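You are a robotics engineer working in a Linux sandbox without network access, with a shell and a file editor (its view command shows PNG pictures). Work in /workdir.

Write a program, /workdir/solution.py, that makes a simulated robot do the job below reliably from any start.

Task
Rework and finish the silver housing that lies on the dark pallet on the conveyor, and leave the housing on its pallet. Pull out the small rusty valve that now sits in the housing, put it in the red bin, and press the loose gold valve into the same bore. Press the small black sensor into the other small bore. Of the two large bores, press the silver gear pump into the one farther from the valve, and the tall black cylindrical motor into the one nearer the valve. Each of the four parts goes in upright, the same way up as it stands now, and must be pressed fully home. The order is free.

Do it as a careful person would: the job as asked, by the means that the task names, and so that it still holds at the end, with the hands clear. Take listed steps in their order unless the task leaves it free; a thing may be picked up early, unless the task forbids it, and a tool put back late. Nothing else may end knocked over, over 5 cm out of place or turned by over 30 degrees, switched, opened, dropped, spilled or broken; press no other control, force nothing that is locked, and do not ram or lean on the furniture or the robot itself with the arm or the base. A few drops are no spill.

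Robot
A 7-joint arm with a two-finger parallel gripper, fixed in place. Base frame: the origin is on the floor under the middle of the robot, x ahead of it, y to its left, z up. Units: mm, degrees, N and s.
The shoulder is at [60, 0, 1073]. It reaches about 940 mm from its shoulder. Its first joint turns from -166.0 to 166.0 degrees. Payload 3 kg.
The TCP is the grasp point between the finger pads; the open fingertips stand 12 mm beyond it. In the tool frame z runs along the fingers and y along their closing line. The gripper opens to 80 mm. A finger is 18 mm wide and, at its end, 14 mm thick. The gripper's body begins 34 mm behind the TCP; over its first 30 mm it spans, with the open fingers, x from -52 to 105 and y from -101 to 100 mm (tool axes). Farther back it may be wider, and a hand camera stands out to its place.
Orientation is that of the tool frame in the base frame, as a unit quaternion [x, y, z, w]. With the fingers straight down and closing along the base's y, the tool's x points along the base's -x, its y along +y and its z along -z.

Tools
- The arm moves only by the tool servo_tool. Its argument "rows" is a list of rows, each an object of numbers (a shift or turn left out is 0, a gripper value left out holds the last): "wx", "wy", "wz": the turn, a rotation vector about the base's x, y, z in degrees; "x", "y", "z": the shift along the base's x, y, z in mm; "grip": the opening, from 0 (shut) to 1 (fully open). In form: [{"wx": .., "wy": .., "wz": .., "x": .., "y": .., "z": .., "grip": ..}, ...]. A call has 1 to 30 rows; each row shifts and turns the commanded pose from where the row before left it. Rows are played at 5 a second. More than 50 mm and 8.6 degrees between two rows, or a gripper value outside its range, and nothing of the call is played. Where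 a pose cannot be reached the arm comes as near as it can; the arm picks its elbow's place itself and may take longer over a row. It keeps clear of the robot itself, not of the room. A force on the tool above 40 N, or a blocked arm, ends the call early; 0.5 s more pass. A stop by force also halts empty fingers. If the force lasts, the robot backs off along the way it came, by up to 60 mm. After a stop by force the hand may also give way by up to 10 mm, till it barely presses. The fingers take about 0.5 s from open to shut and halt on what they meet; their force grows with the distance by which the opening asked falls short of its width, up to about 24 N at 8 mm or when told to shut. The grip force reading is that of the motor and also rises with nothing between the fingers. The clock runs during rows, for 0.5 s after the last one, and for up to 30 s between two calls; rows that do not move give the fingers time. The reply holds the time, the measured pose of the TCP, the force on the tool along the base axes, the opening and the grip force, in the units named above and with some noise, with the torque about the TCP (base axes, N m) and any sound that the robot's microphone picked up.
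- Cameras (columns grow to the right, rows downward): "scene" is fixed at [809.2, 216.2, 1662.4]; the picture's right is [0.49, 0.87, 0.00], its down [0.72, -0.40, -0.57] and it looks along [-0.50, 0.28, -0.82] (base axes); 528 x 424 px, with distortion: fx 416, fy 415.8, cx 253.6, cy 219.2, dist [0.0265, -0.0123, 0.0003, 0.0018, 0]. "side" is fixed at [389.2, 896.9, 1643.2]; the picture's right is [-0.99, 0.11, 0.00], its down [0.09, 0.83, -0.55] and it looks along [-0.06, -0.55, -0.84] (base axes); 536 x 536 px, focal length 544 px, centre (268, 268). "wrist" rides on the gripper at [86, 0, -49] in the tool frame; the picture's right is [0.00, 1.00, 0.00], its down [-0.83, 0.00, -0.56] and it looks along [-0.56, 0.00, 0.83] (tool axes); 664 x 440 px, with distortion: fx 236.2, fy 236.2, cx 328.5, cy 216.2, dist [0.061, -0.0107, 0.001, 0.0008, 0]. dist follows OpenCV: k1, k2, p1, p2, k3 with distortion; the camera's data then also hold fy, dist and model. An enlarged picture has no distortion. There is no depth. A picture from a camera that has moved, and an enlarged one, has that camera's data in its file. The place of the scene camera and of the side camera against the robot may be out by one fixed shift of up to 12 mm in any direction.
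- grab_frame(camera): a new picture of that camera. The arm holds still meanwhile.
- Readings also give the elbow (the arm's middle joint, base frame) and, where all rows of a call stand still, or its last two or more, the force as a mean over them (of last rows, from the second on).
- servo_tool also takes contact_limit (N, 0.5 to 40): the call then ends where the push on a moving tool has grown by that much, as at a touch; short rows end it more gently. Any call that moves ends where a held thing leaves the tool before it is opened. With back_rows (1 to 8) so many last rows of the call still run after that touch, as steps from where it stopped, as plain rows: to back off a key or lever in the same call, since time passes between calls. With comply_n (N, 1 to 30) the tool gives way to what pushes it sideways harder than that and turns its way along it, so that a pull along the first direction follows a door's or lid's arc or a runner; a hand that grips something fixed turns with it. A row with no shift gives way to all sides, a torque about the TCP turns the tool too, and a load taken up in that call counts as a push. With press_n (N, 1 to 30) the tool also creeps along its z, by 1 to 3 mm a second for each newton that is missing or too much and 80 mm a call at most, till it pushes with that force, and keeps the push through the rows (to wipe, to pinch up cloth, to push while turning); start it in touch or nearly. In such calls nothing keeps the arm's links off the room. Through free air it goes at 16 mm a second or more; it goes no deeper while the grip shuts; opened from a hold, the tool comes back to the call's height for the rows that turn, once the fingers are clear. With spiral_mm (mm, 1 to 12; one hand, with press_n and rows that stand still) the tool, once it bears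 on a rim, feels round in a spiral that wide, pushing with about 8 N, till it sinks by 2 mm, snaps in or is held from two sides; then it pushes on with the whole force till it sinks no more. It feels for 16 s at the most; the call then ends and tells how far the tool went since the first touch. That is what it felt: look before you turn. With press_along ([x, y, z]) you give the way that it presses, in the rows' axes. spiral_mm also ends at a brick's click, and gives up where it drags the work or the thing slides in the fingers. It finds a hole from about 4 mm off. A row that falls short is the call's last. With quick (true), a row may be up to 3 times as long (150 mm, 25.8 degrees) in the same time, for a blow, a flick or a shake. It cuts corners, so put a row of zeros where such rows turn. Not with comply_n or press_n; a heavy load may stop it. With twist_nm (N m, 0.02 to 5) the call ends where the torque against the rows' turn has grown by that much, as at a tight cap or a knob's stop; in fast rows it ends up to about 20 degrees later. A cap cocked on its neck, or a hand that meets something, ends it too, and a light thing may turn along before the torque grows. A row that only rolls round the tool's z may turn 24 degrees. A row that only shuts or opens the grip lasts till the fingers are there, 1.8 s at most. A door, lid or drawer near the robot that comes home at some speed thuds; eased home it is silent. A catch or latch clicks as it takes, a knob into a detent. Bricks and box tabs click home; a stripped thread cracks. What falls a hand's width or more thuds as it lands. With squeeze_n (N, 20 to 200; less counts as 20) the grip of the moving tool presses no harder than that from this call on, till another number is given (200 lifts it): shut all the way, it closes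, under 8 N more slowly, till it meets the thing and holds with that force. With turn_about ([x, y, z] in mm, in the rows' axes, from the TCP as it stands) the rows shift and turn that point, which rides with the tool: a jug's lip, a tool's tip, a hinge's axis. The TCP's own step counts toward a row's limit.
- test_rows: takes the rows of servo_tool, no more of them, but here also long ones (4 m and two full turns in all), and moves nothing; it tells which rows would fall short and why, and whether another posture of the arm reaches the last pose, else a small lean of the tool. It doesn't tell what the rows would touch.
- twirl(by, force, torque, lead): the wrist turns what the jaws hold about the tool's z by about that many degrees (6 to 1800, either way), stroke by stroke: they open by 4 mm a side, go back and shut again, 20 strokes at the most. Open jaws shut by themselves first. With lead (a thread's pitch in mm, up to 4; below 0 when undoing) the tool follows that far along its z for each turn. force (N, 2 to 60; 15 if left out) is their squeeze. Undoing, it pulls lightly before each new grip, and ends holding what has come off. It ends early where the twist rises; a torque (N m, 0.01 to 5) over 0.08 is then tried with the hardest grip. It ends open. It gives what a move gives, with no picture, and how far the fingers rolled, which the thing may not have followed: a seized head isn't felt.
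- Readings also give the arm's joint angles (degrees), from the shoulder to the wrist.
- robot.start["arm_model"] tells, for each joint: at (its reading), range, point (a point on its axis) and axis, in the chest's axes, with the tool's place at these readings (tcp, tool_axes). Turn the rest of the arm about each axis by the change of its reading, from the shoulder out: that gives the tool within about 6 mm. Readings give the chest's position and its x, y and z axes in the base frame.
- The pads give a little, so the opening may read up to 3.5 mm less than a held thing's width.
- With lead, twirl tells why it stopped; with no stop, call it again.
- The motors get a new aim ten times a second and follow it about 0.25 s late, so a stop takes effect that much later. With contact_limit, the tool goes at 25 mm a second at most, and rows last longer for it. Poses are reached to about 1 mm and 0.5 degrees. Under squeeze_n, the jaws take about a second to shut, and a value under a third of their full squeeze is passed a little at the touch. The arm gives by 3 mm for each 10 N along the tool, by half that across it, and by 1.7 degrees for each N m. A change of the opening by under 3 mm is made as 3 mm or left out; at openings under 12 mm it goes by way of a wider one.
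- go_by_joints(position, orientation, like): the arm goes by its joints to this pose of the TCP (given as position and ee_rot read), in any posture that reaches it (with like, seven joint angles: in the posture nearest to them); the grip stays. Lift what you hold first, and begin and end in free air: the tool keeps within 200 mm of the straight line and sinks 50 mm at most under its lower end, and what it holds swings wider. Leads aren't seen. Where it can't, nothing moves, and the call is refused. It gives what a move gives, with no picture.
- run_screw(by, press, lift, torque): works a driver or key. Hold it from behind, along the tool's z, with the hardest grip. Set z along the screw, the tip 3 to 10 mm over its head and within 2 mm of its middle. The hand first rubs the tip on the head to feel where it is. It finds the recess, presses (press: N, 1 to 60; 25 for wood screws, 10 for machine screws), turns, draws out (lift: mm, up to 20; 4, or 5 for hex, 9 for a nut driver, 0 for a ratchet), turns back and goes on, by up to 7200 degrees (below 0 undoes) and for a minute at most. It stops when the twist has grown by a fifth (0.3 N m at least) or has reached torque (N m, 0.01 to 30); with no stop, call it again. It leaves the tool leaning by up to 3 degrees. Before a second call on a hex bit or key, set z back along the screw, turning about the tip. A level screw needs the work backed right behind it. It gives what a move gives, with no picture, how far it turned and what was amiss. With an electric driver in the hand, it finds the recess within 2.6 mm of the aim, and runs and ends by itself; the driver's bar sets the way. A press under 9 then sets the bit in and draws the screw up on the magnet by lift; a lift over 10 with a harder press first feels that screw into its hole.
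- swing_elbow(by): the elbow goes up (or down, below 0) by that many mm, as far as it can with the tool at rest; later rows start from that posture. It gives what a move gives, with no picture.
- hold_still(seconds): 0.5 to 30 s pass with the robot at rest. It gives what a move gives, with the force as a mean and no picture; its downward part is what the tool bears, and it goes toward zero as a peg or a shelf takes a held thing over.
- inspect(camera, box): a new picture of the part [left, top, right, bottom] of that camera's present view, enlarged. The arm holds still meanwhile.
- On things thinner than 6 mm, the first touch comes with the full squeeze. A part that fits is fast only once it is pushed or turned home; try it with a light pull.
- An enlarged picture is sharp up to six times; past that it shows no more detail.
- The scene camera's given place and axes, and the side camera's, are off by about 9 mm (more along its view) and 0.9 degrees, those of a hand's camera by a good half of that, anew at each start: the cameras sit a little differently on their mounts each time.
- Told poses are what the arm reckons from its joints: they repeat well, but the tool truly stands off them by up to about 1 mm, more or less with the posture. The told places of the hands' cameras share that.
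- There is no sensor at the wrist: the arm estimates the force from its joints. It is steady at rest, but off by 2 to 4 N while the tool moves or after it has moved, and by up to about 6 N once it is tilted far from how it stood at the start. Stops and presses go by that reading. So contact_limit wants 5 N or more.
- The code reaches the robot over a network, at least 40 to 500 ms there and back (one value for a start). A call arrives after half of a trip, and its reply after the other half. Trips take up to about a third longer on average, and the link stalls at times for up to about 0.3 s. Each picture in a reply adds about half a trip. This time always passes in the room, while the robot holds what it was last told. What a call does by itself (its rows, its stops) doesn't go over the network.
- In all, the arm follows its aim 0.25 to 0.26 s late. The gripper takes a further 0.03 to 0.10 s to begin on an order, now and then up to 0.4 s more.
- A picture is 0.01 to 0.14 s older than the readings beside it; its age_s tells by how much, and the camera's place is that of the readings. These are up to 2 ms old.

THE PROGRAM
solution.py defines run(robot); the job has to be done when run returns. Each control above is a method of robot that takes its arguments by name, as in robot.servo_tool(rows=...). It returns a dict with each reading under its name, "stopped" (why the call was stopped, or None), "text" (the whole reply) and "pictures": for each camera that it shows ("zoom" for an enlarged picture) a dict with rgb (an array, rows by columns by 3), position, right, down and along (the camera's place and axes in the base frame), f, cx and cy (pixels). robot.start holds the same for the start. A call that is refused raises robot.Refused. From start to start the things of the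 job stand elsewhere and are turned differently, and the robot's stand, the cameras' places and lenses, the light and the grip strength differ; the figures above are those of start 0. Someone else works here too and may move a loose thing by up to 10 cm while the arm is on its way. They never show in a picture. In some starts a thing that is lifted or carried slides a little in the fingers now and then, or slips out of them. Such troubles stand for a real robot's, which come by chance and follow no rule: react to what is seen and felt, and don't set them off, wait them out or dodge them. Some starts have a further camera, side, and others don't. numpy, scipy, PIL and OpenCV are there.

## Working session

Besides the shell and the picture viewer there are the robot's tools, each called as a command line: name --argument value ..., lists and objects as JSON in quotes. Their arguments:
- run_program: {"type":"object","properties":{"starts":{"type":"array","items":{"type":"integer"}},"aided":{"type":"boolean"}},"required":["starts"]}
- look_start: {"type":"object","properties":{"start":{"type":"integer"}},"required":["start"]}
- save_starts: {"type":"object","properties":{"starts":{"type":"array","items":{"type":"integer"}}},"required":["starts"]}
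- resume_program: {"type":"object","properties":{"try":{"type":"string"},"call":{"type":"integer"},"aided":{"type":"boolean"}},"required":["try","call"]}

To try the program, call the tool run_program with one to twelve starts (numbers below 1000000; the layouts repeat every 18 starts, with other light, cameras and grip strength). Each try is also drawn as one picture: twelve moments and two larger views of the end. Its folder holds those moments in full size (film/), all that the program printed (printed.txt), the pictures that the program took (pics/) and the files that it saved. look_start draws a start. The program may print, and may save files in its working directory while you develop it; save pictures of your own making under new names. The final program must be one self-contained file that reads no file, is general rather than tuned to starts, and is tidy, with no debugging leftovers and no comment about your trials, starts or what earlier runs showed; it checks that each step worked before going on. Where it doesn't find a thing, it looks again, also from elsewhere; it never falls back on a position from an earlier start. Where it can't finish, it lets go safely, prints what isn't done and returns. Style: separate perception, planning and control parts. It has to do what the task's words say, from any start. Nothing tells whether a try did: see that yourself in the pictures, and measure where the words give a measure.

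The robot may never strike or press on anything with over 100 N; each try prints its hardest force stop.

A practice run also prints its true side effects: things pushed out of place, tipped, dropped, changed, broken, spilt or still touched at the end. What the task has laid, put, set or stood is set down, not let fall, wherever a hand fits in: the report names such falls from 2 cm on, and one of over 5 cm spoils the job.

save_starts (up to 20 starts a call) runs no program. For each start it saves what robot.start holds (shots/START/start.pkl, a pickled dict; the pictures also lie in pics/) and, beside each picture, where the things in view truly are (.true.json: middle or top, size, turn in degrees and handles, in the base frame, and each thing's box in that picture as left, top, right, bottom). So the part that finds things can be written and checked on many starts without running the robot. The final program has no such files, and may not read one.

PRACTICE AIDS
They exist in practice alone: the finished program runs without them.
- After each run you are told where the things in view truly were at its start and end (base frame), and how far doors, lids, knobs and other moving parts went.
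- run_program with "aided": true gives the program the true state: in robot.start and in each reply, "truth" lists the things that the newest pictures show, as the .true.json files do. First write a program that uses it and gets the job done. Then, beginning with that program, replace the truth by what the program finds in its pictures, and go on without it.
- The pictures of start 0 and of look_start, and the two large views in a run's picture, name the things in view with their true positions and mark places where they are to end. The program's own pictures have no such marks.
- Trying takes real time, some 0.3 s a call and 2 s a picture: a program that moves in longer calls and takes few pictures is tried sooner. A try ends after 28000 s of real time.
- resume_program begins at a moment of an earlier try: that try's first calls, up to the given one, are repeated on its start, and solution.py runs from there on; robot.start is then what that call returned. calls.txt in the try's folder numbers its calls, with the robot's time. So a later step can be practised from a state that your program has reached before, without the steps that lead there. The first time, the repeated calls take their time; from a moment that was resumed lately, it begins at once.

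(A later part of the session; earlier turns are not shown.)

```bash
cd /workdir; sed -n 1,420p src/b_percept.py
```

```text
# ======================================================================================
# Perception: from pictures to poses
# ======================================================================================

LIKELY = 0.3               # edge support that bears out a known pose,
SURE = 0.4                 # ... from which a new one counts as seen,
CERTAIN = 0.5              # ... and from which no better one is looked for
# How far a fitted pose may stray from its guess: three shifts, then three turns.
RESTING = np.array([3, 3, 0.01, 0.01, 0.01, 8])
TUMBLED = np.array([4, 4, 4, 10, 10, 10])
MOUNT_ERROR = np.array([5, 5, 12, 0.7, 0.7, 0.7])
NO_SHIFT = np.zeros((1, 3))


def nudge(step):
    return pose(step[:3], step[3:6])


def level_shifts(reach, step):
    return block(*[np.arange(-reach, reach + step / 2, step)] * 2, (0,))


def camera_pose(picture):
    result = np.eye(4)
    result[:3] = np.column_stack([picture[key] for key in ("right", "down", "along", "position")])
    return result


def edge_directions(image, blur):
    """The image's edges as a complex field: twice their normal's angle, saturating in size."""
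    smooth = cv2.GaussianBlur(image, (0, 0), blur)
    gradient = cv2.Sobel(smooth, cv2.CV_32F, 1, 0) + 1j * cv2.Sobel(smooth, cv2.CV_32F, 0, 1)
    energy = (np.abs(gradient) ** 2).sum(2)
    floor = max(4 * np.median(energy[energy > 0]) if energy.any() else 0, 0.05 / blur ** 2)
    return ((gradient ** 2).sum(2) / (energy + floor)).astype(np.complex64)


class Lens:
    """A camera's geometry. `mount` corrects its told pose; `blockers` may stand in its way."""

    def __init__(self, picture, told, mount, blockers=()):
        self.size = np.array(picture["rgb"].shape[1::-1])
        self.focal = np.array([picture["f"], picture.get("fy", picture["f"])])
        self.centre = np.array([picture["cx"], picture["cy"]])
        self.distortion = np.array(picture.get("dist", np.zeros(5)), float)
        self.told, self.mount, self.blockers = told, mount, blockers

    @property
    def camera(self):
        return self.told @ self.mount

    @property
    def eye(self):
        return self.camera[:3, 3]

    def project(self, points, mount=None):
        camera = self.camera if mount is None else self.told @ mount
        local = (np.asarray(points, float) - camera[:3, 3]) @ camera[:3, :3]
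        x, y = np.moveaxis(np.clip(local[..., :2] / local[..., 2:].clip(1), -1.7, 1.7), -1, 0)
        k1, k2, p1, p2, k3 = self.distortion
        r2 = x * x + y * y
        radial = 1 + r2 * (k1 + r2 * (k2 + r2 * k3))
        bent = np.stack([x * radial + 2 * p1 * x * y + p2 * (r2 + 2 * x * x),
                         y * radial + p1 * (r2 + 2 * y * y) + 2 * p2 * x * y], -1)
        return self.centre + self.focal * bent

    def on_level(self, pixel, z):
        """The point at height z that shows at this pixel."""
        flat = ((np.array(pixel, float) - self.centre) / self.focal).reshape(1, 1, 2)
        ray = self.camera[:3, :3] @ np.append(cv2.undistortPoints(flat, np.eye(3),
                                                                  self.distortion), 1)
        return self.eye + ray * (z - self.eye[2]) / min(ray[2], -0.1)

    def scale(self, point):
        """Pixels per mm at this point."""
        return self.focal[0] / max((point - self.eye) @ self.camera[:3, 2], 20)

    def visible_shift(self, start, end):
        """The level shift between two points, without what only changes their distance."""
        line = (start - self.eye) / np.linalg.norm(start - self.eye)
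        return (end - start - (end - start) @ line * line) * (1, 1, 0)

    def shows(self, pixels):
        return ((pixels > 2) & (pixels < self.size - 3)).all(-1)

    def outline(self, shape, frame, others=()):
        """The shape's edge points that show here (shape's frame), their pixels and normals."""
        points, tangents = shape.outline(carry(inverse(frame), self.eye))
        placed = carry(frame, points)
        pixels = self.project(placed)
        along = self.project(carry(frame, points + 0.1 * tangents)) - pixels
        length = np.linalg.norm(along, axis=1)
        keep = self.shows(pixels) & (length > 0.03 * self.scale(frame[:3, 3]))
        for blocker, place in (*self.blockers, *others):
            back = inverse(place)
            keep &= ~blocker.hides(carry(back, placed), carry(back, self.eye))
        return points[keep], pixels[keep], along[keep, ::-1] * (-1, 1) / length[keep, None]

    def share_in_view(self, shape, frame, others=()):
        whole, _ = shape.outline(carry(inverse(frame), self.eye))
        return len(self.outline(shape, frame, others)[0]) / max(len(whole), 1)


class View(Lens):
    """A picture with the geometry of its camera."""

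    def __init__(self, picture, mount, blockers=()):
        super().__init__(picture, camera_pose(picture), mount, blockers)
        self.rgb = picture["rgb"]
        self.tones = np.log(self.rgb.astype(np.float32) + 25)
        self._fields = {}

    @cached_property
    def smooth(self):
        return cv2.GaussianBlur(self.tones, (0, 0), 0.9)

    def edges(self, blur):
        blur = max(0.8, round(2 * blur) / 2)
        if blur not in self._fields:
            self._fields[blur] = edge_directions(self.tones, blur)
        return self._fields[blur]

    def edges_near(self, pixels, normals, reach):
        """For each pixel the best edge within reach along its normal, and whether there is one."""
        steps = np.arange(-np.ceil(reach) - 1, np.ceil(reach) + 1.1, 0.5)
        profile = 0
        for aside in (-1.5, 0, 1.5):
            start = pixels + aside * normals[:, ::-1] * (-1, 1)
            line = (start[:, None] + steps[:, None] * normals[:, None]).astype(np.float32)
            profile = profile + cv2.remap(self.smooth, line, None, cv2.INTER_LINEAR,
                                          borderMode=cv2.BORDER_REPLICATE) / 3
        slope = 2 * np.linalg.norm(np.gradient(profile, axis=1), axis=2)
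        peaks = (slope[:, 1:-1] >= slope[:, :-2]) & (slope[:, 1:-1] > slope[:, 2:])
        merit = peaks * np.sqrt(slope[:, 1:-1]) * np.exp(-0.5 * (steps[1:-1] / reach) ** 2)
        best = merit.argmax(1) + 1
        found = (merit.max(1) > 0) & (slope[np.arange(len(pixels)), best] > 0.03)
        return pixels + steps[best, None] * normals, found

    def level_edges(self, grid):
        """The picture's edges as they lie on a level grid of points, and where that is in view."""
        pixels = self.project(grid).astype(np.float32)
        cell = self.scale(grid[len(grid) // 2, len(grid) // 2]) * (grid[0, 1, 0] - grid[0, 0, 0])
        image = cv2.GaussianBlur(self.tones, (0, 0), 0.4 * cell) if cell > 1.2 else self.tones
        flat = cv2.remap(image, pixels, None, cv2.INTER_LINEAR, borderMode=cv2.BORDER_REPLICATE)
        shown = self.shows(pixels)
        return edge_directions(flat * shown[..., None], 1.0) * shown, shown

    def red_patches(self):
        """The convex outlines of the red patches, largest first."""
        red, green, blue = np.moveaxis(cv2.blur(self.rgb.astype(np.float32), (3, 3)), 2, 0)
        mask = (red > 1.6 * np.maximum(green, blue) + 10) & (green < 1.35 * blue + 8)
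        mask = cv2.morphologyEx(mask.astype(np.uint8), cv2.MORPH_CLOSE, np.ones((7, 7)))
        contours, _ = cv2.findContours(mask, cv2.RETR_EXTERNAL, cv2.CHAIN_APPROX_SIMPLE)
        hulls = [cv2.convexHull(contour)[:, 0].astype(np.float32) for contour in contours]
        return sorted((hull for hull in hulls if cv2.contourArea(hull) > 200),
                      key=cv2.contourArea, reverse=True)


def edge_support(shape, frame, views, others=(), blur=0.2, shifts=NO_SHIFT):
    """How well the pictures' edges bear out the pose after each shift: 0 by chance, 1 at best."""
    total, count = np.zeros(len(shifts)), 0
    for view in views:
        points, _, normals = view.outline(shape, frame, others)
        pixels = view.project(carry(frame, points) + shifts[:, None])
        column, row = np.moveaxis(np.clip(pixels.round(), 0, view.size - 1).astype(int), -1, 0)
        edges = view.edges(blur * view.scale(frame[:3, 3]))[row, column]
        total += (edges * (normals[:, 0] - 1j * normals[:, 1]) ** 2).real.sum(1)
        count += len(points)
    return total / max(count, 60)


def best_guess(shape, frames, shifts, views, others=(), blur=0.6):
    """Of these poses, each moved by each shift, the one that the pictures bear out best."""
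    scores = np.array([edge_support(shape, frame, views, others, blur, shifts) for frame in frames])
    frame, shift = np.unravel_index(scores.argmax(), scores.shape)
    return shifted(frames[frame], shifts[shift])


def fit_edges(shape, views, state, spread, others=(), reaches=(1.5, 1.0, 0.6, 0.4)):
    """Draws the shape's edges onto the pictures' edges, looking ever less far for them.

    `state` makes the shape's pose and a camera mount (None: as it is) of a vector, whose
    entries are expected to lie within `spread` of zero. Returns the best state.
    """
    vector = np.zeros(len(spread))
    for reach in reaches:
        frame, mount = state(vector)
        matches = []
        for view in views:
            view.mount = view.mount if mount is None else mount
            points, pixels, normals = view.outline(shape, frame, others)
            if len(points):
                scale = view.scale(carry(frame, points.mean(0)))
                targets, found = view.edges_near(pixels, normals, max(reach * scale, 1.2))
                matches.append((view, points[found], targets[found], normals[found] / scale))
        if not matches:
            break

        def misses(trial):
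            place, camera = state(trial)
            return np.concatenate([
                ((view.project(carry(place, points), camera) - targets) * normals).sum(1)
                for view, points, targets, normals in matches])

        miss = misses(vector)
        slopes = np.column_stack([(misses(vector + 0.01 * unit) - miss) / 0.01
                                  for unit in np.eye(len(vector))])
        step = np.zeros(len(vector))
        for _ in range(6):
            weighted = slopes.T / (1 + ((miss + slopes @ step) / (0.4 * reach)) ** 2)
            step = -np.linalg.solve(weighted @ slopes + np.diag(spread ** -2.0),
                                    weighted @ miss + vector * spread ** -2.0)
        vector = vector + step
    return state(vector)


def fit_pose(shape, guess, views, spread, others=(), blur=0.2):
    """The pose near the guess that the pictures show, after its edge support."""
    def state(step):
        return shifted(turned(guess, middle, step[3:]), step[:3]), None

    middle = carry(guess, shape.middle)
    frame, _ = fit_edges(shape, views, state, spread, others, np.array([7, 5, 3, 2]) * blur)
    return edge_support(shape, frame, views, others, blur)[0], frame


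def match_layers(layers, views, centre, half, yaws, step, count=1, allowed=None):
    """Searches a level square for a pattern of level edges. Gives the best (score, pose) pairs."""
    axis = np.arange(-half, half + step / 2, step)
    grid = np.stack([*np.meshgrid(axis, axis), np.zeros((len(axis),) * 2)], -1) + centre
    size = cv2.getOptimalDFTSize(len(axis) + int(90 / step))
    spectra = []
    for height, _, _ in layers:
        edges, seen = zip(*[view.level_edges(grid + height * UP) for view in views])
        edges = sum(edges) / np.maximum(sum(seen), min(len(views), 1.5))
        spectra.append(fft2(edges.astype(np.complex64), (size, size)))
    best, best_yaw = np.full(grid.shape[:2], -1.0), np.zeros(grid.shape[:2])
    for yaw in yaws:
        spin, product = np.exp(1j * np.radians(yaw)), 0
        for spectrum, (_, points, tangents) in zip(spectra, layers):
            spots = (points[:, 0] + 1j * points[:, 1]) * spin / step
            kernel = np.zeros((size, size), np.complex64)
            np.add.at(kernel, (spots.imag.round().astype(int), spots.real.round().astype(int)),
                      -((tangents[:, 0] + 1j * tangents[:, 1]) * spin) ** 2)
            product = product + spectrum * fft2(kernel).conj()
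        score = ifft2(product).real[:len(axis), :len(axis)]
        best_yaw[score > best] = yaw
        best = np.maximum(best, score)
    best /= sum(len(points) for _, points, _ in layers)
    if allowed is not None:
        best *= allowed(grid.reshape(-1, 3)).reshape(best.shape)
    found = []
    for _ in range(count):
        row, column = np.unravel_index(best.argmax(), best.shape)
        found.append((best[row, column], upright(grid[row, column], best_yaw[row, column])))
        cv2.circle(best, (int(column), int(row)), int(12 / step), -1, -1)
    return [(score, frame) for score, frame in found if score > 0.1]


def spot_housing(view, height):
    """Scored guesses at the housing in a wide picture."""
    middle = view.on_level(view.centre, height)
    return match_layers(HOUSING.layers(), [view], middle, 500, range(0, 360, 5), 2.0, 2)


def sight_housing(view, guess):
    """The housing's pose as a closer picture from an uncalibrated camera shows it."""
    found = [match for rise in range(-45, 46, 15)
             for match in match_layers(HOUSING.layers(), [view], guess[:3, 3] + rise * UP, 150,
                                       range(0, 360, 3), 1.25)]
    _, frame = max(found, key=lambda match: match[0], default=(0, guess))
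    for blur in (0.6, 0.3):
        support, frame = fit_pose(HOUSING, frame, [view], np.array([4, 4, 15, 1, 1, 3]), blur=blur)
    return support, upright(frame[:3, 3], yaw_of(frame))


def calibrate(sightings, housing, mount, height_doubt):
    """The housing's pose and the hand camera's mount that agree best with all sightings.

    A sighting is a view with the pixels at which it shows the housing's corners.
    """
    def state(vector):
        return housing @ nudge(vector), mount @ nudge(vector[6:])

    def misses(vector):
        frame, camera = state(vector)
        corners = carry(frame, HOUSING.rim_corners)
        return np.concatenate([vector / spread] + [
            (view.project(corners, camera) - pixels).ravel() / view.scale(frame[:3, 3])
            for view, pixels in sightings])

    spread = np.r_[30, 30, height_doubt, 0.01, 0.01, 5, MOUNT_ERROR]
    rough = least_squares(misses, np.zeros(12), loss="soft_l1").x
    views = [view for view, _ in sightings]
    frame, camera = fit_edges(HOUSING, views, lambda step: state(rough + step), spread)
    return edge_support(HOUSING, frame, views, blur=0.3)[0], frame, camera


def spot_standing(part, views, centre, allowed):
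    """Scored guesses at the part, standing on a level."""
    layers = [layer for layer in part.shape.layers() if layer[0] > part.height - 25]
    return match_layers(layers, views, centre, 220, range(0, part.period, 10), 1.0, 3, allowed)


def sight_part(part, guess, views, others):
    """The part's pose if it rests about as guessed, after its edge support."""
    middle = part.middle(guess)
    spins, ends = (range(0, part.period, 6), (0, 180)) if stands(guess) else ((0, -5, 5), (0,))
    frames = [turned(guess, middle, spin * UP) for spin in spins]
    frame = best_guess(part.shape, frames, level_shifts(6, 0.75), views, others)
    frames = [turned(frame, part.middle(frame), end * UP) for end in ends]
    return max((fit_pose(part.shape, frame, views, RESTING, others) for frame in frames),
               key=lambda fit: fit[0])


def novelty(before, after, blur):
    """Where a picture differs from an earlier one from the same place, from 0 to 1."""
    near = np.ones((3, 3))
    now = after.smooth - np.median(after.smooth - before.smooth, axis=(0, 1))
    excess = np.maximum(now - cv2.dilate(before.smooth, near), cv2.erode(before.smooth, near) - now)
    return cv2.GaussianBlur((excess.max(2) > 0.1).astype(np.float32), (0, 0), blur)


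def search_reach(part):
    """How far from a spot a fallen part is looked for."""
    return 20 + part.height / 6


def spot_changes(part, befores, afters, points):
    """Those of the points at which several pictures have changed, the clearest first."""
    votes = []
    for before, after in zip(befores, afters):
        pixels = after.project(points)
        column, row = np.clip(pixels.round(), 0, after.size - 1).astype(int).T
        votes.append(novelty(before, after, part.height / 5)[row, column] * after.shows(pixels))
    votes = np.sort(votes, axis=0)
    scores = np.sqrt(votes[-1] * votes[-2]) + votes[:-2].sum(0) / 2
    while scores.max() > 0.1:
        best = points[scores.argmax()]
        yield best
        scores[np.linalg.norm(points - best, axis=1) < search_reach(part) + 5] = 0


def attitudes(part):
    """Poses with the part's middle at the origin that cover all the ways in which it can point."""
    for lean in range(0, 181, 15):
        for heading in np.linspace(0, 360, int(23 * np.sin(np.radians(lean))) + 1, endpoint=False):
            for roll in range(0, part.period, 30):
                yield (pose(turn=heading * UP) @ pose(turn=(0, lean, 0))
                       @ upright(-part.shape.middle, roll))


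class Matcher:
    """Scores a pose near a centre in one picture, under many shifts at once."""

    def __init__(self, view, centre, cell, shifts):
        self.view, self.shrink = view, 1 / (cell * view.scale(centre))
        small = cv2.resize(view.tones, None, fx=self.shrink, fy=self.shrink,
                           interpolation=cv2.INTER_AREA)
        self.size = np.array(small.shape[:2]) + 24
        self.spectrum = fft2(edge_directions(small, 0.8), self.size)
        moved = (view.project(centre + shifts) - view.project(centre)) * self.shrink
        self.cells = tuple((moved.round().astype(int)[:, ::-1] % self.size).T)

    def scores(self, shape, frame):
        _, pixels, normals = self.view.outline(shape, frame)
        kernel = np.zeros(self.size, np.complex64)
        np.add.at(kernel, tuple((pixels * self.shrink).astype(int)[:, ::-1].T),
                  (normals[:, 0] + 1j * normals[:, 1]) ** 2)
        return ifft2(self.spectrum * fft2(kernel).conj()).real[self.cells] / max(len(pixels), 60)


def sight_fallen(part, centre, views, others):
    """The part's pose near this point, however it points, after its edge support."""
    cell, reach = part.height / 32, search_reach(part)
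    steps = np.arange(-reach, reach, cell)
    shifts = block(steps, steps, steps[np.abs(steps) < 22])
    matchers = [Matcher(view, centre, cell, shifts) for view in views]
    fits = []
    for attitude in attitudes(part):
        frame = shifted(attitude, centre)
        scores = sum(matcher.scores(part.shape, frame) for matcher in matchers)
        fits.append((scores.max(), shifted(frame, shifts[scores.argmax()])))
    for kept, blur in ((60, cell / 2), (15, cell / 4), (5, 0.2)):
        fits = [fit_pose(part.shape, frame, views, TUMBLED, others, blur)
                for _, frame in heapq.nlargest(kept, fits, key=lambda fit: fit[0])]
    return max(fits, key=lambda fit: fit[0])


def sight_held(part, tool, held, view, others, most_swing):
    """The part's pose in the tool's frame: as before, unless it has clearly slid or swung."""
    def refined(guess):
        frame, _ = fit_edges(
            part.shape, [view],
            lambda step: (tool @ nudge(step) @ guess @ upright((0, 0, 0), step[6]), None), spread,
            others)
        return edge_support(part.shape, frame, [view], others)[0], inverse(tool) @ frame

    play = most_swing / 12
    spread = np.array([0.3 * play, 0.3, 0.3 * play, 0.2, 0.5 * play, 0.2, 5])
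    pinch = carry(held, -held[:3, 2] @ held[:3, 3] * UP)
    frames = [tool @ turned(held, pinch, (0, swing, 0))
              for swing in np.arange(-most_swing, most_swing + 1, 1.5)]
    across = np.cross(tool[:3, 1], UP)
    slides = np.array([down * UP + aside * across for down in np.arange(-26, 7, 0.75)
                       for aside in np.arange(1 - play, play)])
    moved = refined(inverse(tool) @ best_guess(part.shape, frames, slides, [view], others))
    support, _ = refined(held)
    return moved if moved[0] > support + 0.1 else (support, held)


def spot_bin(view, floor):
    """Poses of the bin, standing at this height, that would show as the picture's red patches."""
    def misfit(state, patch):
        pixels = view.project(carry(upright((*state[:2], floor), state[2]), BIN.corners))
        hull = cv2.convexHull(np.clip(pixels, 0, view.size).astype(np.float32))
        shared, _ = cv2.intersectConvexConvex(hull, patch)
        return 1 - shared / (cv2.contourArea(hull) + cv2.contourArea(patch) - shared)
```

```bash
cd /workdir; sed -n 420,440p src/b_percept.py; cat src/c_plan.py
```

```text
        return 1 - shared / (cv2.contourArea(hull) + cv2.contourArea(patch) - shared)

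    for patch in view.red_patches()[:3]:
        middle = view.on_level((patch.min(0) + patch.max(0)) / 2, floor + 45)[:2]
        starts = [np.array([*middle, yaw]) for yaw in range(0, 360, 45)]
        fits = [minimize(misfit, start, (patch,), "Nelder-Mead", tol=0.2,
                         options={"initial_simplex": start + 15 * np.eye(4, 3)})
                for start in starts]
        best = min(fits, key=lambda fit: fit.fun)
        if best.fun < 0.5:
            yield upright((*best.x[:2], floor), best.x[2])


def sight_bin(guess, view, others=()):
    frames = [guess @ upright((0, 0, 0), end + spin) for end in (0, 180) for spin in (-3, 0, 3)]
    frame = best_guess(BIN, frames, level_shifts(9, 1.5), [view], others, blur=1.5)
    return fit_pose(BIN, frame, [view], RESTING, others, blur=0.6)


# ======================================================================================
# Planning: from poses to grasps, routes and the order of work
# ======================================================================================

SHOULDER_AHEAD = 60.0
SHOULDER_HEIGHT = 1073.0
WRIST_BEHIND = 207.0       # the wrist's bend lies this far behind the TCP ...
WRIST_ASIDE = 88.0         # ... and this far off the tool's axis
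WRIST_REACH = 708.0
TWIST_RANGE = (75.0, 375.0)        # of the tool's azimuth, from the bearing of the arm
ROOMY = 8.0                # a clearance that leaves nothing to wish for
TIGHT = 2.5                # a clearance that is accepted only for want of a better
TRAVEL_CLEARANCE = 20.0
TILTS = (0, -10, 10, -20, 20, -30, 30, -40, 40)
STEEP_TILTS = (0, -7, 7, -20, 20, -35, 35, 45, 55)
ROLLS = (0, -10, 10, -20, 20)
MOST_TILT = 62.0
# How far the fingertips pass the axis of a fallen part, and the cost of that.
BITES = {12.0: 0.0, 7.5: 0.5, 5.0: 2.0, 2.5: 5.0, -1.0: 14.0}
SPINS = range(0, 360, 15)


def tool_pose(position, azimuth, tilt=0.0, roll=0.0):
    """The tool pointing down with its x along `azimuth`; `tilt` swings it towards its x."""
    result = pose(position)
    turn = Rotation.from_euler("ZXY", (azimuth, roll, -tilt), degrees=True)
    result[:3, :3] = turn.as_matrix() * (1, -1, -1)
    return result


def arm_bearing(position):
    return bearing(position - (SHOULDER_AHEAD, 0, 0))


def tool_state(tool):
    """Position, azimuth, tilt and roll. The azimuth's cut lies where the wrist cannot turn."""
    azimuth, roll, tilt = Rotation.from_matrix(tool[:3, :3] * (1, -1, -1)).as_euler("ZXY", True)
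    return np.r_[tool[:3, 3], wrap(azimuth, arm_bearing(tool[:3, 3]) + 45), -tilt, roll]


def posture_key(tool):
    """Alike for poses that ask about the same of the arm."""
    return tuple(np.round(tool_state(tool) / (80, 80, 80, 25, 12, 12)))


def alike(tool, other):
    return gap(tool, other) < 12 and np.linalg.norm(turn_between(tool, other)) < 12


def blend(start, end, step, turn_step, eased=False):
    """Poses that lead from one to the other by steps of at most that size."""
    first, last = tool_state(start), tool_state(end)
    steps = max(gap(start, end) / step, np.abs(last - first)[3:].sum() / turn_step, 1)
    count = int(np.ceil(steps * (np.pi / 2 if eased and steps > 1 else 1)))
    shares = np.arange(1, count + 1) / count
    shares = (1 - np.cos(np.pi * shares)) / 2 if eased else shares
    return [tool_pose(state[:3], *state[3:]) for state in first + np.outer(shares, last - first)]


def in_reach(tool):
    axis = tool[:3, 2]
    wrist = tool[:3, 3] - WRIST_BEHIND * axis - (SHOULDER_AHEAD, 0, SHOULDER_HEIGHT)
    along = wrist @ axis
    stretch = np.hypot(along, np.linalg.norm(wrist - along * axis) - WRIST_ASIDE)
    twist = wrap(bearing(tool[:3, 1]) + 90 - arm_bearing(tool[:3, 3]), 45)
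    return stretch < WRIST_REACH and TWIST_RANGE[0] < twist < TWIST_RANGE[1]


def tip_depth(tool):
    """How far the fingertips reach below the TCP."""
    return FINGERTIP * -tool[2, 2] + FINGER_HALF_WIDTH * abs(tool[2, 0])


@lru_cache(None)
def hand_points(opening):
    """Points all over the fingers, and over the rest of the hand."""
    body = np.vstack([surface_points(HAND_BODY, 7), surface_points(WRIST, 15)])
    return surface_points(fingers(opening), 4), body


class Obstacles:
    """Measures from points to a set of columns."""

    def __init__(self, columns):
        rows = [(*column.frame[:2, 3], *column.frame[:2, 0], *column.half, column.rounding,
                 column.top, column.bottom) for column in columns]
        self.table = np.array(rows, np.float32).T[..., None]

    def offsets(self, points):
        """For each column and point: how far it lies beside, and above or below, the column."""
        x, y, cos, sin, half_x, half_y, rounding, top, bottom = self.table
        points = points.astype(np.float32)
        east, north = points[:, 0] - x, points[:, 1] - y
        along = np.abs(cos * east + sin * north) - half_x
        across = np.abs(cos * north - sin * east) - half_y
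        return (self._distance(along, across) - rounding,
                np.maximum(points[:, 2] - top, bottom - points[:, 2]))

    @staticmethod
    def _distance(first, second):
        outside = np.sqrt(np.maximum(first, 0) ** 2 + np.maximum(second, 0) ** 2)
        return outside + np.minimum(np.maximum(first, second), 0)

    def distances(self, points):
        return self._distance(*self.offsets(points)).min(0)

    def lift(self, points, clearance):
        """How far the points have to rise to pass with this clearance."""
        aside, above = self.offsets(points)
        return float(np.where(aside < clearance, clearance - above, 0).max(initial=0))


class Stances:
    """Rates poses of the hand about a part: the lower the cost, the better."""

    def __init__(self, world, part):
        self.obstacles = Obstacles(world.obstacles(but=part) + world.machinery())
        self.conveyor = world.conveyor
        self._costs = {}

    def cost(self, tool, opening):
        key = (np.round(tool[:3] * (100, 100, 100, 2)) + 0).tobytes(), opening
        if key not in self._costs:
            self._costs[key] = self._rate(tool, opening)
        return self._costs[key]

    def _rate(self, tool, opening):
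        finger_points, body_points = hand_points(opening)
        for points in (finger_points[::-8], body_points[::-8], finger_points):
            if self.obstacles.distances(carry(tool, points)).min() < 1:
                return np.inf
        if not (in_reach(tool) and in_reach(shifted(tool, 70 * UP))):
            return np.inf
        points = carry(tool, np.vstack([finger_points, body_points]))
        heights = points[:len(finger_points), 2]       # the fingers may end near the ground
        heights[:] = np.maximum(heights, heights.min() + ROOMY)
        clearance = self.obstacles.distances(points).min()
        if clearance < 1:
            return np.inf
        camera_aside = abs(wrap(bearing(tool[:3, 1]) + 180 - yaw_of(self.conveyor)))
        return max(ROOMY - clearance, 0) + 4 * max(TIGHT - clearance, 0) + 0.003 * camera_aside


@dataclass(frozen=True)
class Grasp:
    tool: np.ndarray
    held: np.ndarray       # the part's pose in the tool's frame, once the fingers are shut
    width: float
    opening: float
    cost: float = 0.0

    def loosened(self, part):
        """The opening at which the part is let go."""
        return max(part.opening, min(self.width + 12, FULL_OPENING))


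@dataclass(frozen=True)
class Target:
    frame: np.ndarray
    cost: float
    final: bool = False    # whether this is where the job wants the part


@dataclass(frozen=True)
class Move:
    grasp: Grasp
    target: Target
    cost: float

    @property
    def release(self):
        return self.target.frame @ inverse(self.grasp.held)


def standing_grasps(part, frame):
    """Ways to take a standing part by its head."""
    for closing, tilt, (rank, tips) in itertools.product(part.closings, TILTS,
                                                         enumerate(part.tip_heights)):
        tool = tool_pose(frame[:3, 3], yaw_of(frame) + closing + 90, tilt)
        tool = shifted(tool, UP * (tips + tip_depth(tool)))
        yield Grasp(tool, inverse(tool) @ frame, part.width, part.opening, 0.06 * abs(tilt) + rank)


def fallen_holds(part, frame, closing):
    """Where fingers that close along this direction can take a fallen part, which they square up.

    Gives the point on its axis, its pose and width in the fingers, and a cost.
    """
    axis = frame[:3, 2]
    skew = np.degrees(np.arcsin(np.clip(axis @ closing, -1, 1)))
    if abs(skew) > 77:
        yield part.middle(frame), frame, part.height, 3.0
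    elif abs(skew) < 47:
        hinge = np.cross(closing, axis) / np.cos(np.radians(skew))
        holds = [(station, part.width, 0.5 * rank) for rank, station in enumerate(part.stations)]
        holds += [(14, 2 * part.stem_radius, 4.0), (5, 2 * part.stem_radius, 6.0)]
        for station, width, cost in holds:
            point = carry(frame, station * UP)
            yield point, turned(frame, point, skew * hinge), width, cost + 0.15 * abs(skew)


def fallen_grasps(part, frame):
    """Ways to take a part that lies, leans or is upside down."""
    skin = carry(frame, part.skin)
    for spin, roll in itertools.product(SPINS, ROLLS):
        azimuth = bearing(frame[:3, 2]) + spin
        untilted = tool_pose((0, 0, 0), azimuth, 0, roll)[:3, :3]
        holds = list(fallen_holds(part, frame, untilted[:, 1]))
        for tilt in STEEP_TILTS:
            axes = tool_pose((0, 0, 0), azimuth, tilt, roll)
            tips = tip_depth(tool_pose((0, 0, 0), azimuth, tilt))
            for (point, squared, width, cost), bite in itertools.product(holds, BITES):
                ahead, aside, below = ((skin - point) @ untilted).T
                passed = (np.abs(ahead) < 11 + 0.25 * abs(tilt)) & (below < bite + 3)
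                span = 2 * np.abs(aside[passed]).max() + 0.035 * abs(roll) * max(bite, 0)
                if span < FULL_OPENING - 8:
                    tool = shifted(axes, point + (bite - tips) * untilted[:, 2])
                    yield Grasp(tool, inverse(tool) @ squared, width,
                                min(3 * round(span / 3 + 3), FULL_OPENING),
                                cost + BITES[bite] + 0.03 * abs(tilt) + 0.15 * abs(roll))


def grasps(part, frame, failed=()):
    """Ways to take the part that keep it off the hand's body. Those like failed ones cost more."""
    for grasp in (standing_grasps if stands(frame) else fallen_grasps)(part, frame):
        palm_room = PALM + part.corners(grasp.held)[:, 2].min()
        if palm_room > 2:
            failures = sum(alike(grasp.tool, tool) for tool in failed)
            yield replace(grasp, cost=grasp.cost + max(5 - palm_room, 0) + 10 * failures)


def spun(part, frame, ground):
    """Poses like this one that rest on this point, turned about the vertical in steps."""
    rise = part.middle(frame)[2] - part.corners(frame)[:, 2].min()
    moved = shifted(frame, ground + rise * UP - part.middle(frame))
    return [turned(moved, ground, spin * UP) for spin in SPINS]


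def room_for(part, frame, columns):
    """Whether the part can come down to this pose between these columns."""
    points = carry(frame, part.skin)
    points[:, 2] = np.maximum(points[:, 2], points[:, 2].min() + 4)
    return not columns or Obstacles(columns).distances(points).min() > 1


def seat_targets(world, part, frame):
    """Poses in the part's bore, and a little short of home in case the hand cannot get down."""
    seat = upright(world.seat(world.bores[part])[:3, 3], yaw_of(frame))
    fallen = [footprint(other, place) for other, place in world.parts.items()
              if other is not part and not stands(place)]
    if not room_for(part, seat, fallen) or part is VALVE and world.in_bore(OLD_VALVE):
        return []
    return [Target(place, 0.6 * short, True) for short in (0, 6, 12)
            for place in spun(part, seat, seat[:3, 3] + short * UP)]


def bin_targets(world, part, frame):
    """Poses on the bin's floor, and a little over it in case the hand cannot get down."""
    return [Target(place, 0.5 * spot[2] + 0.01 * np.linalg.norm(spot[:2]), True)
            for spot in block((-50, -35, -20, 0, 25), (-15, 0, 15), (0, 6, 14, 28))
            for place in spun(part, frame, carry(world.bin, spot + BIN_FLOOR * UP))]


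def job_targets(world, part, frame):
    return (bin_targets if part is OLD_VALVE else seat_targets)(world, part, frame)


def standing_targets(world, part, frame, cost):
    """Poses in which the part stands free on the pallet."""
    columns = world.obstacles(but=part)
    return [Target(place, cost + 0.002 * gap(place, frame))
            for spot in carry(world.conveyor, block(range(-100, 101, 25), (-105, 105), (0,)))
            if room_for(part, upright(spot), columns)
            for place in spun(part, upright(spot, yaw_of(frame)), spot)]


def lying_targets(world, part, frame, cost):
    """Poses on the pallet from which a fallen part can be taken so as to set it upright."""
    if lean_of(frame) < 135:
        hinge = upright((0, 0, 0), bearing(frame[:3, 2]))[:3, 1]
        flats = [turned(frame, frame[:3, 3], (90 - lean_of(frame)) * hinge)]
    else:
        flats = [pose(turn=(0, 90, 0)) @ pose(turn=roll * UP) for roll in range(0, 360, 90)]
    columns, stances, targets = world.obstacles(but=part), Stances(world, part), []
    spots = carry(world.conveyor, block(range(-90, 91, 45), (-115, -100, 100, 115), (0,)))
    for flat, spot in itertools.product(flats, spots):
        for place in spun(part, flat, spot):
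            tool = tool_pose(carry(place, part.stations[0] * UP), bearing(-place[:3, 2]), 45)
            retake = stances.cost(shifted(tool, 9 * UP), part.opening)
            if retake < np.inf and room_for(part, place, columns):
                targets.append(Target(place, cost + retake + 0.002 * gap(place, frame)))
    return targets


def spare_targets(world, part, frame):
    """Places on the pallet from which the part can be taken again."""
    if stands(frame):
        return standing_targets(world, part, frame, 50)
    extra = 40 if part is OLD_VALVE else 0
    return (standing_targets(world, part, frame, 10 + extra)
            + lying_targets(world, part, frame, 15 + extra))


def all_targets(world, part, frame):
    targets = job_targets(world, part, frame)
    return targets if stands(frame) else targets + spare_targets(world, part, frame)


def moves(world, part, options, targets, in_hand=False):
    """The ways to bring a part to one of the targets by one of the grasps, cheapest first.

    A way waits in the queue under the least that it can cost, and is rated once it comes first.
    """
    def rate_pick(cost, grasp):
        cost += 0 if in_hand else stances.cost(grasp.tool, grasp.opening)
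        if cost < np.inf:
            axes = (frames @ inverse(grasp.held))[:, :3, :3]
            tilts = np.degrees(np.arccos(np.clip(-axes[:, 2, 2], -1, 1)))
            turns = np.arccos(np.clip(((axes * grasp.tool[:3, :3]).sum((1, 2)) - 1) / 2, -1, 1))
            least = cost + costs + 0.5 * turns + 0.1 * np.maximum(tilts - 40, 0)
            usable = np.flatnonzero((tilts < MOST_TILT) & (np.abs(axes[:, 2, 1]) < 0.4))
            offer(Move(grasp, targets[index], least[index])
                  for index in usable[least[usable].argsort()])

    def offer(rest):
        for move in itertools.islice(rest, 1):
            heapq.heappush(queue, (move.cost, next(tickets), rate_release, (move, rest)))

    def rate_release(cost, entry):
        move, rest = entry
        cost += stances.cost(move.release, move.grasp.loosened(part))
        if cost < np.inf:
            cost += 0.003 * abs(tool_state(move.release)[3] - tool_state(move.grasp.tool)[3])
            heapq.heappush(queue, (cost, next(tickets), None, replace(move, cost=cost)))
        offer(rest)

    stances, tickets = Stances(world, part), itertools.count()
    frames = np.array([target.frame for target in targets])
    costs = np.array([target.cost for target in targets])
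    queue = sorted((grasp.cost, next(tickets), rate_pick, grasp) for grasp in options if targets)
    while queue:
        cost, _, rate, entry = heapq.heappop(queue)
        if rate is None:
            yield entry
        else:
            rate(cost, entry)


def next_part(world, waiting):
    """A fallen part, or else the part to begin with so that the hand has room for all of them."""
    @lru_cache(None)
    def cost(part, before):
        parts = {other: world.seat(world.bores[other]) if other in before else frame
                 for other, frame in world.parts.items()
                 if not (other is OLD_VALVE and other in before)}
        later, frame = replace(world, parts=parts), parts[part]
        options = moves(later, part, grasps(part, frame), job_targets(later, part, frame))
        return next((move.cost for move in options), 100)

    for part in waiting:
        if not stands(world.parts[part]) or part is not OLD_VALVE and world.in_bore(part):
            return part
    best_total, best = np.inf, waiting[0]
    for order in itertools.permutations(waiting):
        if OLD_VALVE in order and VALVE in order[:order.index(OLD_VALVE)]:
            continue
        total = 0
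        for position, part in enumerate(order):
            total += max(cost(part, frozenset(order[:position])) - 4, 0)
            if total > best_total - 1:
                break
        else:
            best_total, best = total, order[0]
    return best


class Agenda:
    """Decides, round by round, which part is worked on, and when to give up."""

    TRIES = (4, 10)        # for each part: before the others go first, and in all
    IDLE_ROUNDS = 4        # in a row that bring up nothing to work on

    def __init__(self):
        self.part = None
        self.tries = Counter()
        self.put_off = set()       # parts that have no room until something else has been moved
        self.idle_rounds = 0
        self.finished = False

    def begin_round(self):
        """Tells whether another round is worth while."""
        self.part = None
        self.idle_rounds += 1
        return not self.finished and self.idle_rounds <= self.IDLE_ROUNDS

    def take_next(self, world):
        self.finished = all(map(world.is_done, ALL_PARTS))
        for most_tries in self.TRIES:
            waiting = [part for part in world.waiting()
                       if part not in self.put_off and self.tries[part] < most_tries]
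            if world.in_bore(OLD_VALVE) and OLD_VALVE not in waiting and VALVE in waiting:
                waiting.remove(VALVE)
            if waiting:
                self.part, self.idle_rounds = next_part(world, waiting), 0
                self.tries[self.part] += 1
                break
        return self.part

    def note_success(self):
        self.put_off.clear()

    def note_setback(self, setback):
        if isinstance(setback, NoRoom):
            self.put_off.add(self.part)


def travel_obstacles(world, load):
    """An empty hand keeps above whatever may stand on the pallet; a load passes what is known."""
    if load is not None:
        return Obstacles(world.obstacles())
    tallest = SEAT_HEIGHT + MOTOR.height
    return Obstacles(world.obstacles() + [slab(world.conveyor, (-150, 150), (-150, 150), tallest)])


def route(world, start, goal, load=None):
    """Waypoints up from the start and across to a pose over the goal.

    `load` gives the points of a held part in the tool's frame.
    """
    points = np.vstack(hand_points(FULL_OPENING))[::3]
    points = points if load is None else np.vstack([points, load])
    below, machinery = travel_obstacles(world, load), Obstacles(world.machinery())
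    line = world.conveyor
    first, last = tool_state(start), tool_state(goal)
    detour = carry(line, (carry(inverse(line), first[:3])[0], -70, first[2] - line[2, 3]))
    halfway = carry(line, (carry(inverse(line), last[:3])[0], -40, last[2] - line[2, 3]))
    options = []
    for vias in ([], [tool_pose(halfway, (first[3] + last[3]) / 2)], [tool_pose(detour, first[3])]):
        legs = [start, *vias, goal]
        path = [start] + [tool for one, other in zip(legs, legs[1:])
                          for tool in blend(one, other, 20, 12)]
        lifts = [below.lift(carry(tool, points), TRAVEL_CLEARANCE) for tool in path]
        height = max([tool[2, 3] + lift for tool, lift in zip(path, lifts) if lift > 0], default=0)
        path, legs = ([at_height(tool, max(tool[2, 3], height)) for tool in poses]
                      for poses in (path, legs))
        intrusion = sum(max(0, -machinery.distances(carry(tool, points)).min()) for tool in path)
        if intrusion == 0:
            return legs
        options.append((intrusion, legs))
    return min(options, key=lambda option: option[0])[1]


def viewing_pose(world, target, side, distance, slant, tilt=0.0):
    """The hand camera at this distance from the target, `side` degrees round from the robot's side.

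    Gives None where the hand cannot go.
    """
    azimuth = yaw_of(world.conveyor) - 90 + side
    eye = carry(upright(target, azimuth) @ pose(turn=(0, slant, 0)), distance * UP)
    tool = tool_pose(eye, azimuth, tilt) @ pose(-HAND_CAMERA)
    points = np.vstack(hand_points(FULL_OPENING))
    lift = travel_obstacles(world, None).lift(carry(tool, points), TRAVEL_CLEARANCE)
    tool = shifted(tool, lift * UP)
    free = Obstacles(world.machinery()).distances(carry(tool, points)).min() > TIGHT
    return tool if free and in_reach(tool) else None


def viewing_poses(world, target, sides, distance, slant):
    """A pose for each side from which the target can be looked at."""
    poses = []
    for side in sides:
        choices = (viewing_pose(world, target, side, distance, slant, tilt)
                   for tilt in (0, -20, 15))
        poses += itertools.islice((tool for tool in choices if tool is not None), 1)
    return poses


def ring_of_views(world, target):
    """Poses all round a point, those from the robot's side first."""
    poses = []
    for side in (0, 70, -60, 130, -120, 35, -30):
        poses += (viewing_poses(world, target, [side], 190, 25)
                  or viewing_poses(world, target, [side], 230, 48))
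    return poses


def calibration_poses(world):
    """Views of the housing that differ in twist, tilt and distance."""
    middle = carry(world.housing, RIM_HEIGHT * UP)
    poses = [viewing_pose(world, middle, *view) for view in (
        (0, 280, 22, 0), (0, 240, 45, -25), (0, 220, 10, 15), (-60, 220, 25, 0), (45, 240, 40, -15),
        (90, 210, 25, 0), (150, 210, 20, 0))]
    return [tool for tool in poses if tool is not None]


def survey_poses(world):
    """Views that between them show the pallet and the line either side of it, up to the bin."""
    to_bin = world.way_to_bin()
    views = ((-250 * np.sign(to_bin), 0, 300, 25), (0, -60, 320, 25), (0, 0, 330, 30),
             (0, 90, 320, 25), (0.6 * to_bin, 45, 300, 25), (to_bin, 0, 300, 25))
    return [tool for along, side, distance, slant in views
            for tool in viewing_poses(world, carry(world.conveyor, (along, 0, 0)), [side], distance,
                                      slant)]


def resting_points(world, part):
    """Where the middle of a fallen part may be."""
    to_bin = world.way_to_bin()
    ends = min(to_bin - 300, -450), max(to_bin + 300, 450)
    points = carry(world.conveyor, block(np.arange(*ends, 4), range(-160, 280, 4), (0,)))
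    points[:, 2] -= heights_over_ground(world, points)
    return np.vstack([points + height * UP
                      for height in np.arange(part.radius - 4, part.height / 2 + 30, 4)])


def heights_over_ground(world, points):
    aside, above = Obstacles(world.supports()).offsets(points)
    return np.where(aside <= 0.5, above, np.inf).min(0)


def standing_room(world, supports, points):
    """Which of the points lie on one of these supports, clear of the housing and the parts."""
    taken = Obstacles([footprint(part, frame) for part, frame in world.parts.items()]
                      + [slab(world.housing, (-90, 90), (-60, 60), 1)])
    return ((Obstacles(supports).distances(points) < 1) & (heights_over_ground(world, points) > -2)
            & (taken.offsets(points)[0].min(0) > 5))


def settled(world, part, frame):
    """The pose made level and set on its support, if it is nearly so."""
    if stands(frame):
        frame = upright(part.middle(frame) - part.shape.middle, yaw_of(frame))
    if abs(lean_of(frame) - 88) < 10:
        lowest = carry(frame, part.stations[0] * UP) - part.width / 2 * UP
    else:
        lowest = min(part.corners(frame), key=lambda corner: corner[2])
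    hover = heights_over_ground(world, lowest[None])[0]
    return shifted(frame, -hover * UP) if abs(hover) < 4.5 else frame


def rest_pose(world):
    """A pose well clear of everything, where the arm can change its posture."""
    return tool_pose(carry(world.conveyor, (0, -170, 300)), yaw_of(world.conveyor) + 270)


def lookouts(tool):
    """Poses near the start, drawn in towards the robot, that change what all cameras see."""
    state = tool_state(tool)
    for swing in (0, -30, 30):
        frame = upright((SHOULDER_AHEAD, 0, 0), arm_bearing(state[:3]) + swing)
        yield tool_pose(carry(frame, (370, 0, state[2])), yaw_of(frame) + 180, -15)


def pressing_pose(world, part, point, like):
    """The pose, turned nearly as `like`, in which the shut fingertips rest on this point."""
    stances, azimuth = Stances(world, part), tool_state(like)[3]
    options = []
    for spin, tilt in itertools.product(SPINS, TILTS):
        tool = tool_pose(point, azimuth + spin, tilt)
        tool = tool @ pose((FINGER_HALF_WIDTH * np.sign(tilt), 0, -FINGERTIP))
        options.append((0.1 * abs(tilt) + 0.01 * abs(wrap(spin)), tool))
    best_cost, best = np.inf, None
    for cost, tool in sorted(options, key=lambda option: option[0]):
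        if cost < best_cost and (cost := cost + stances.cost(shifted(tool, 2 * UP), 0)) < best_cost:
            best_cost, best = cost, tool
    return best
```

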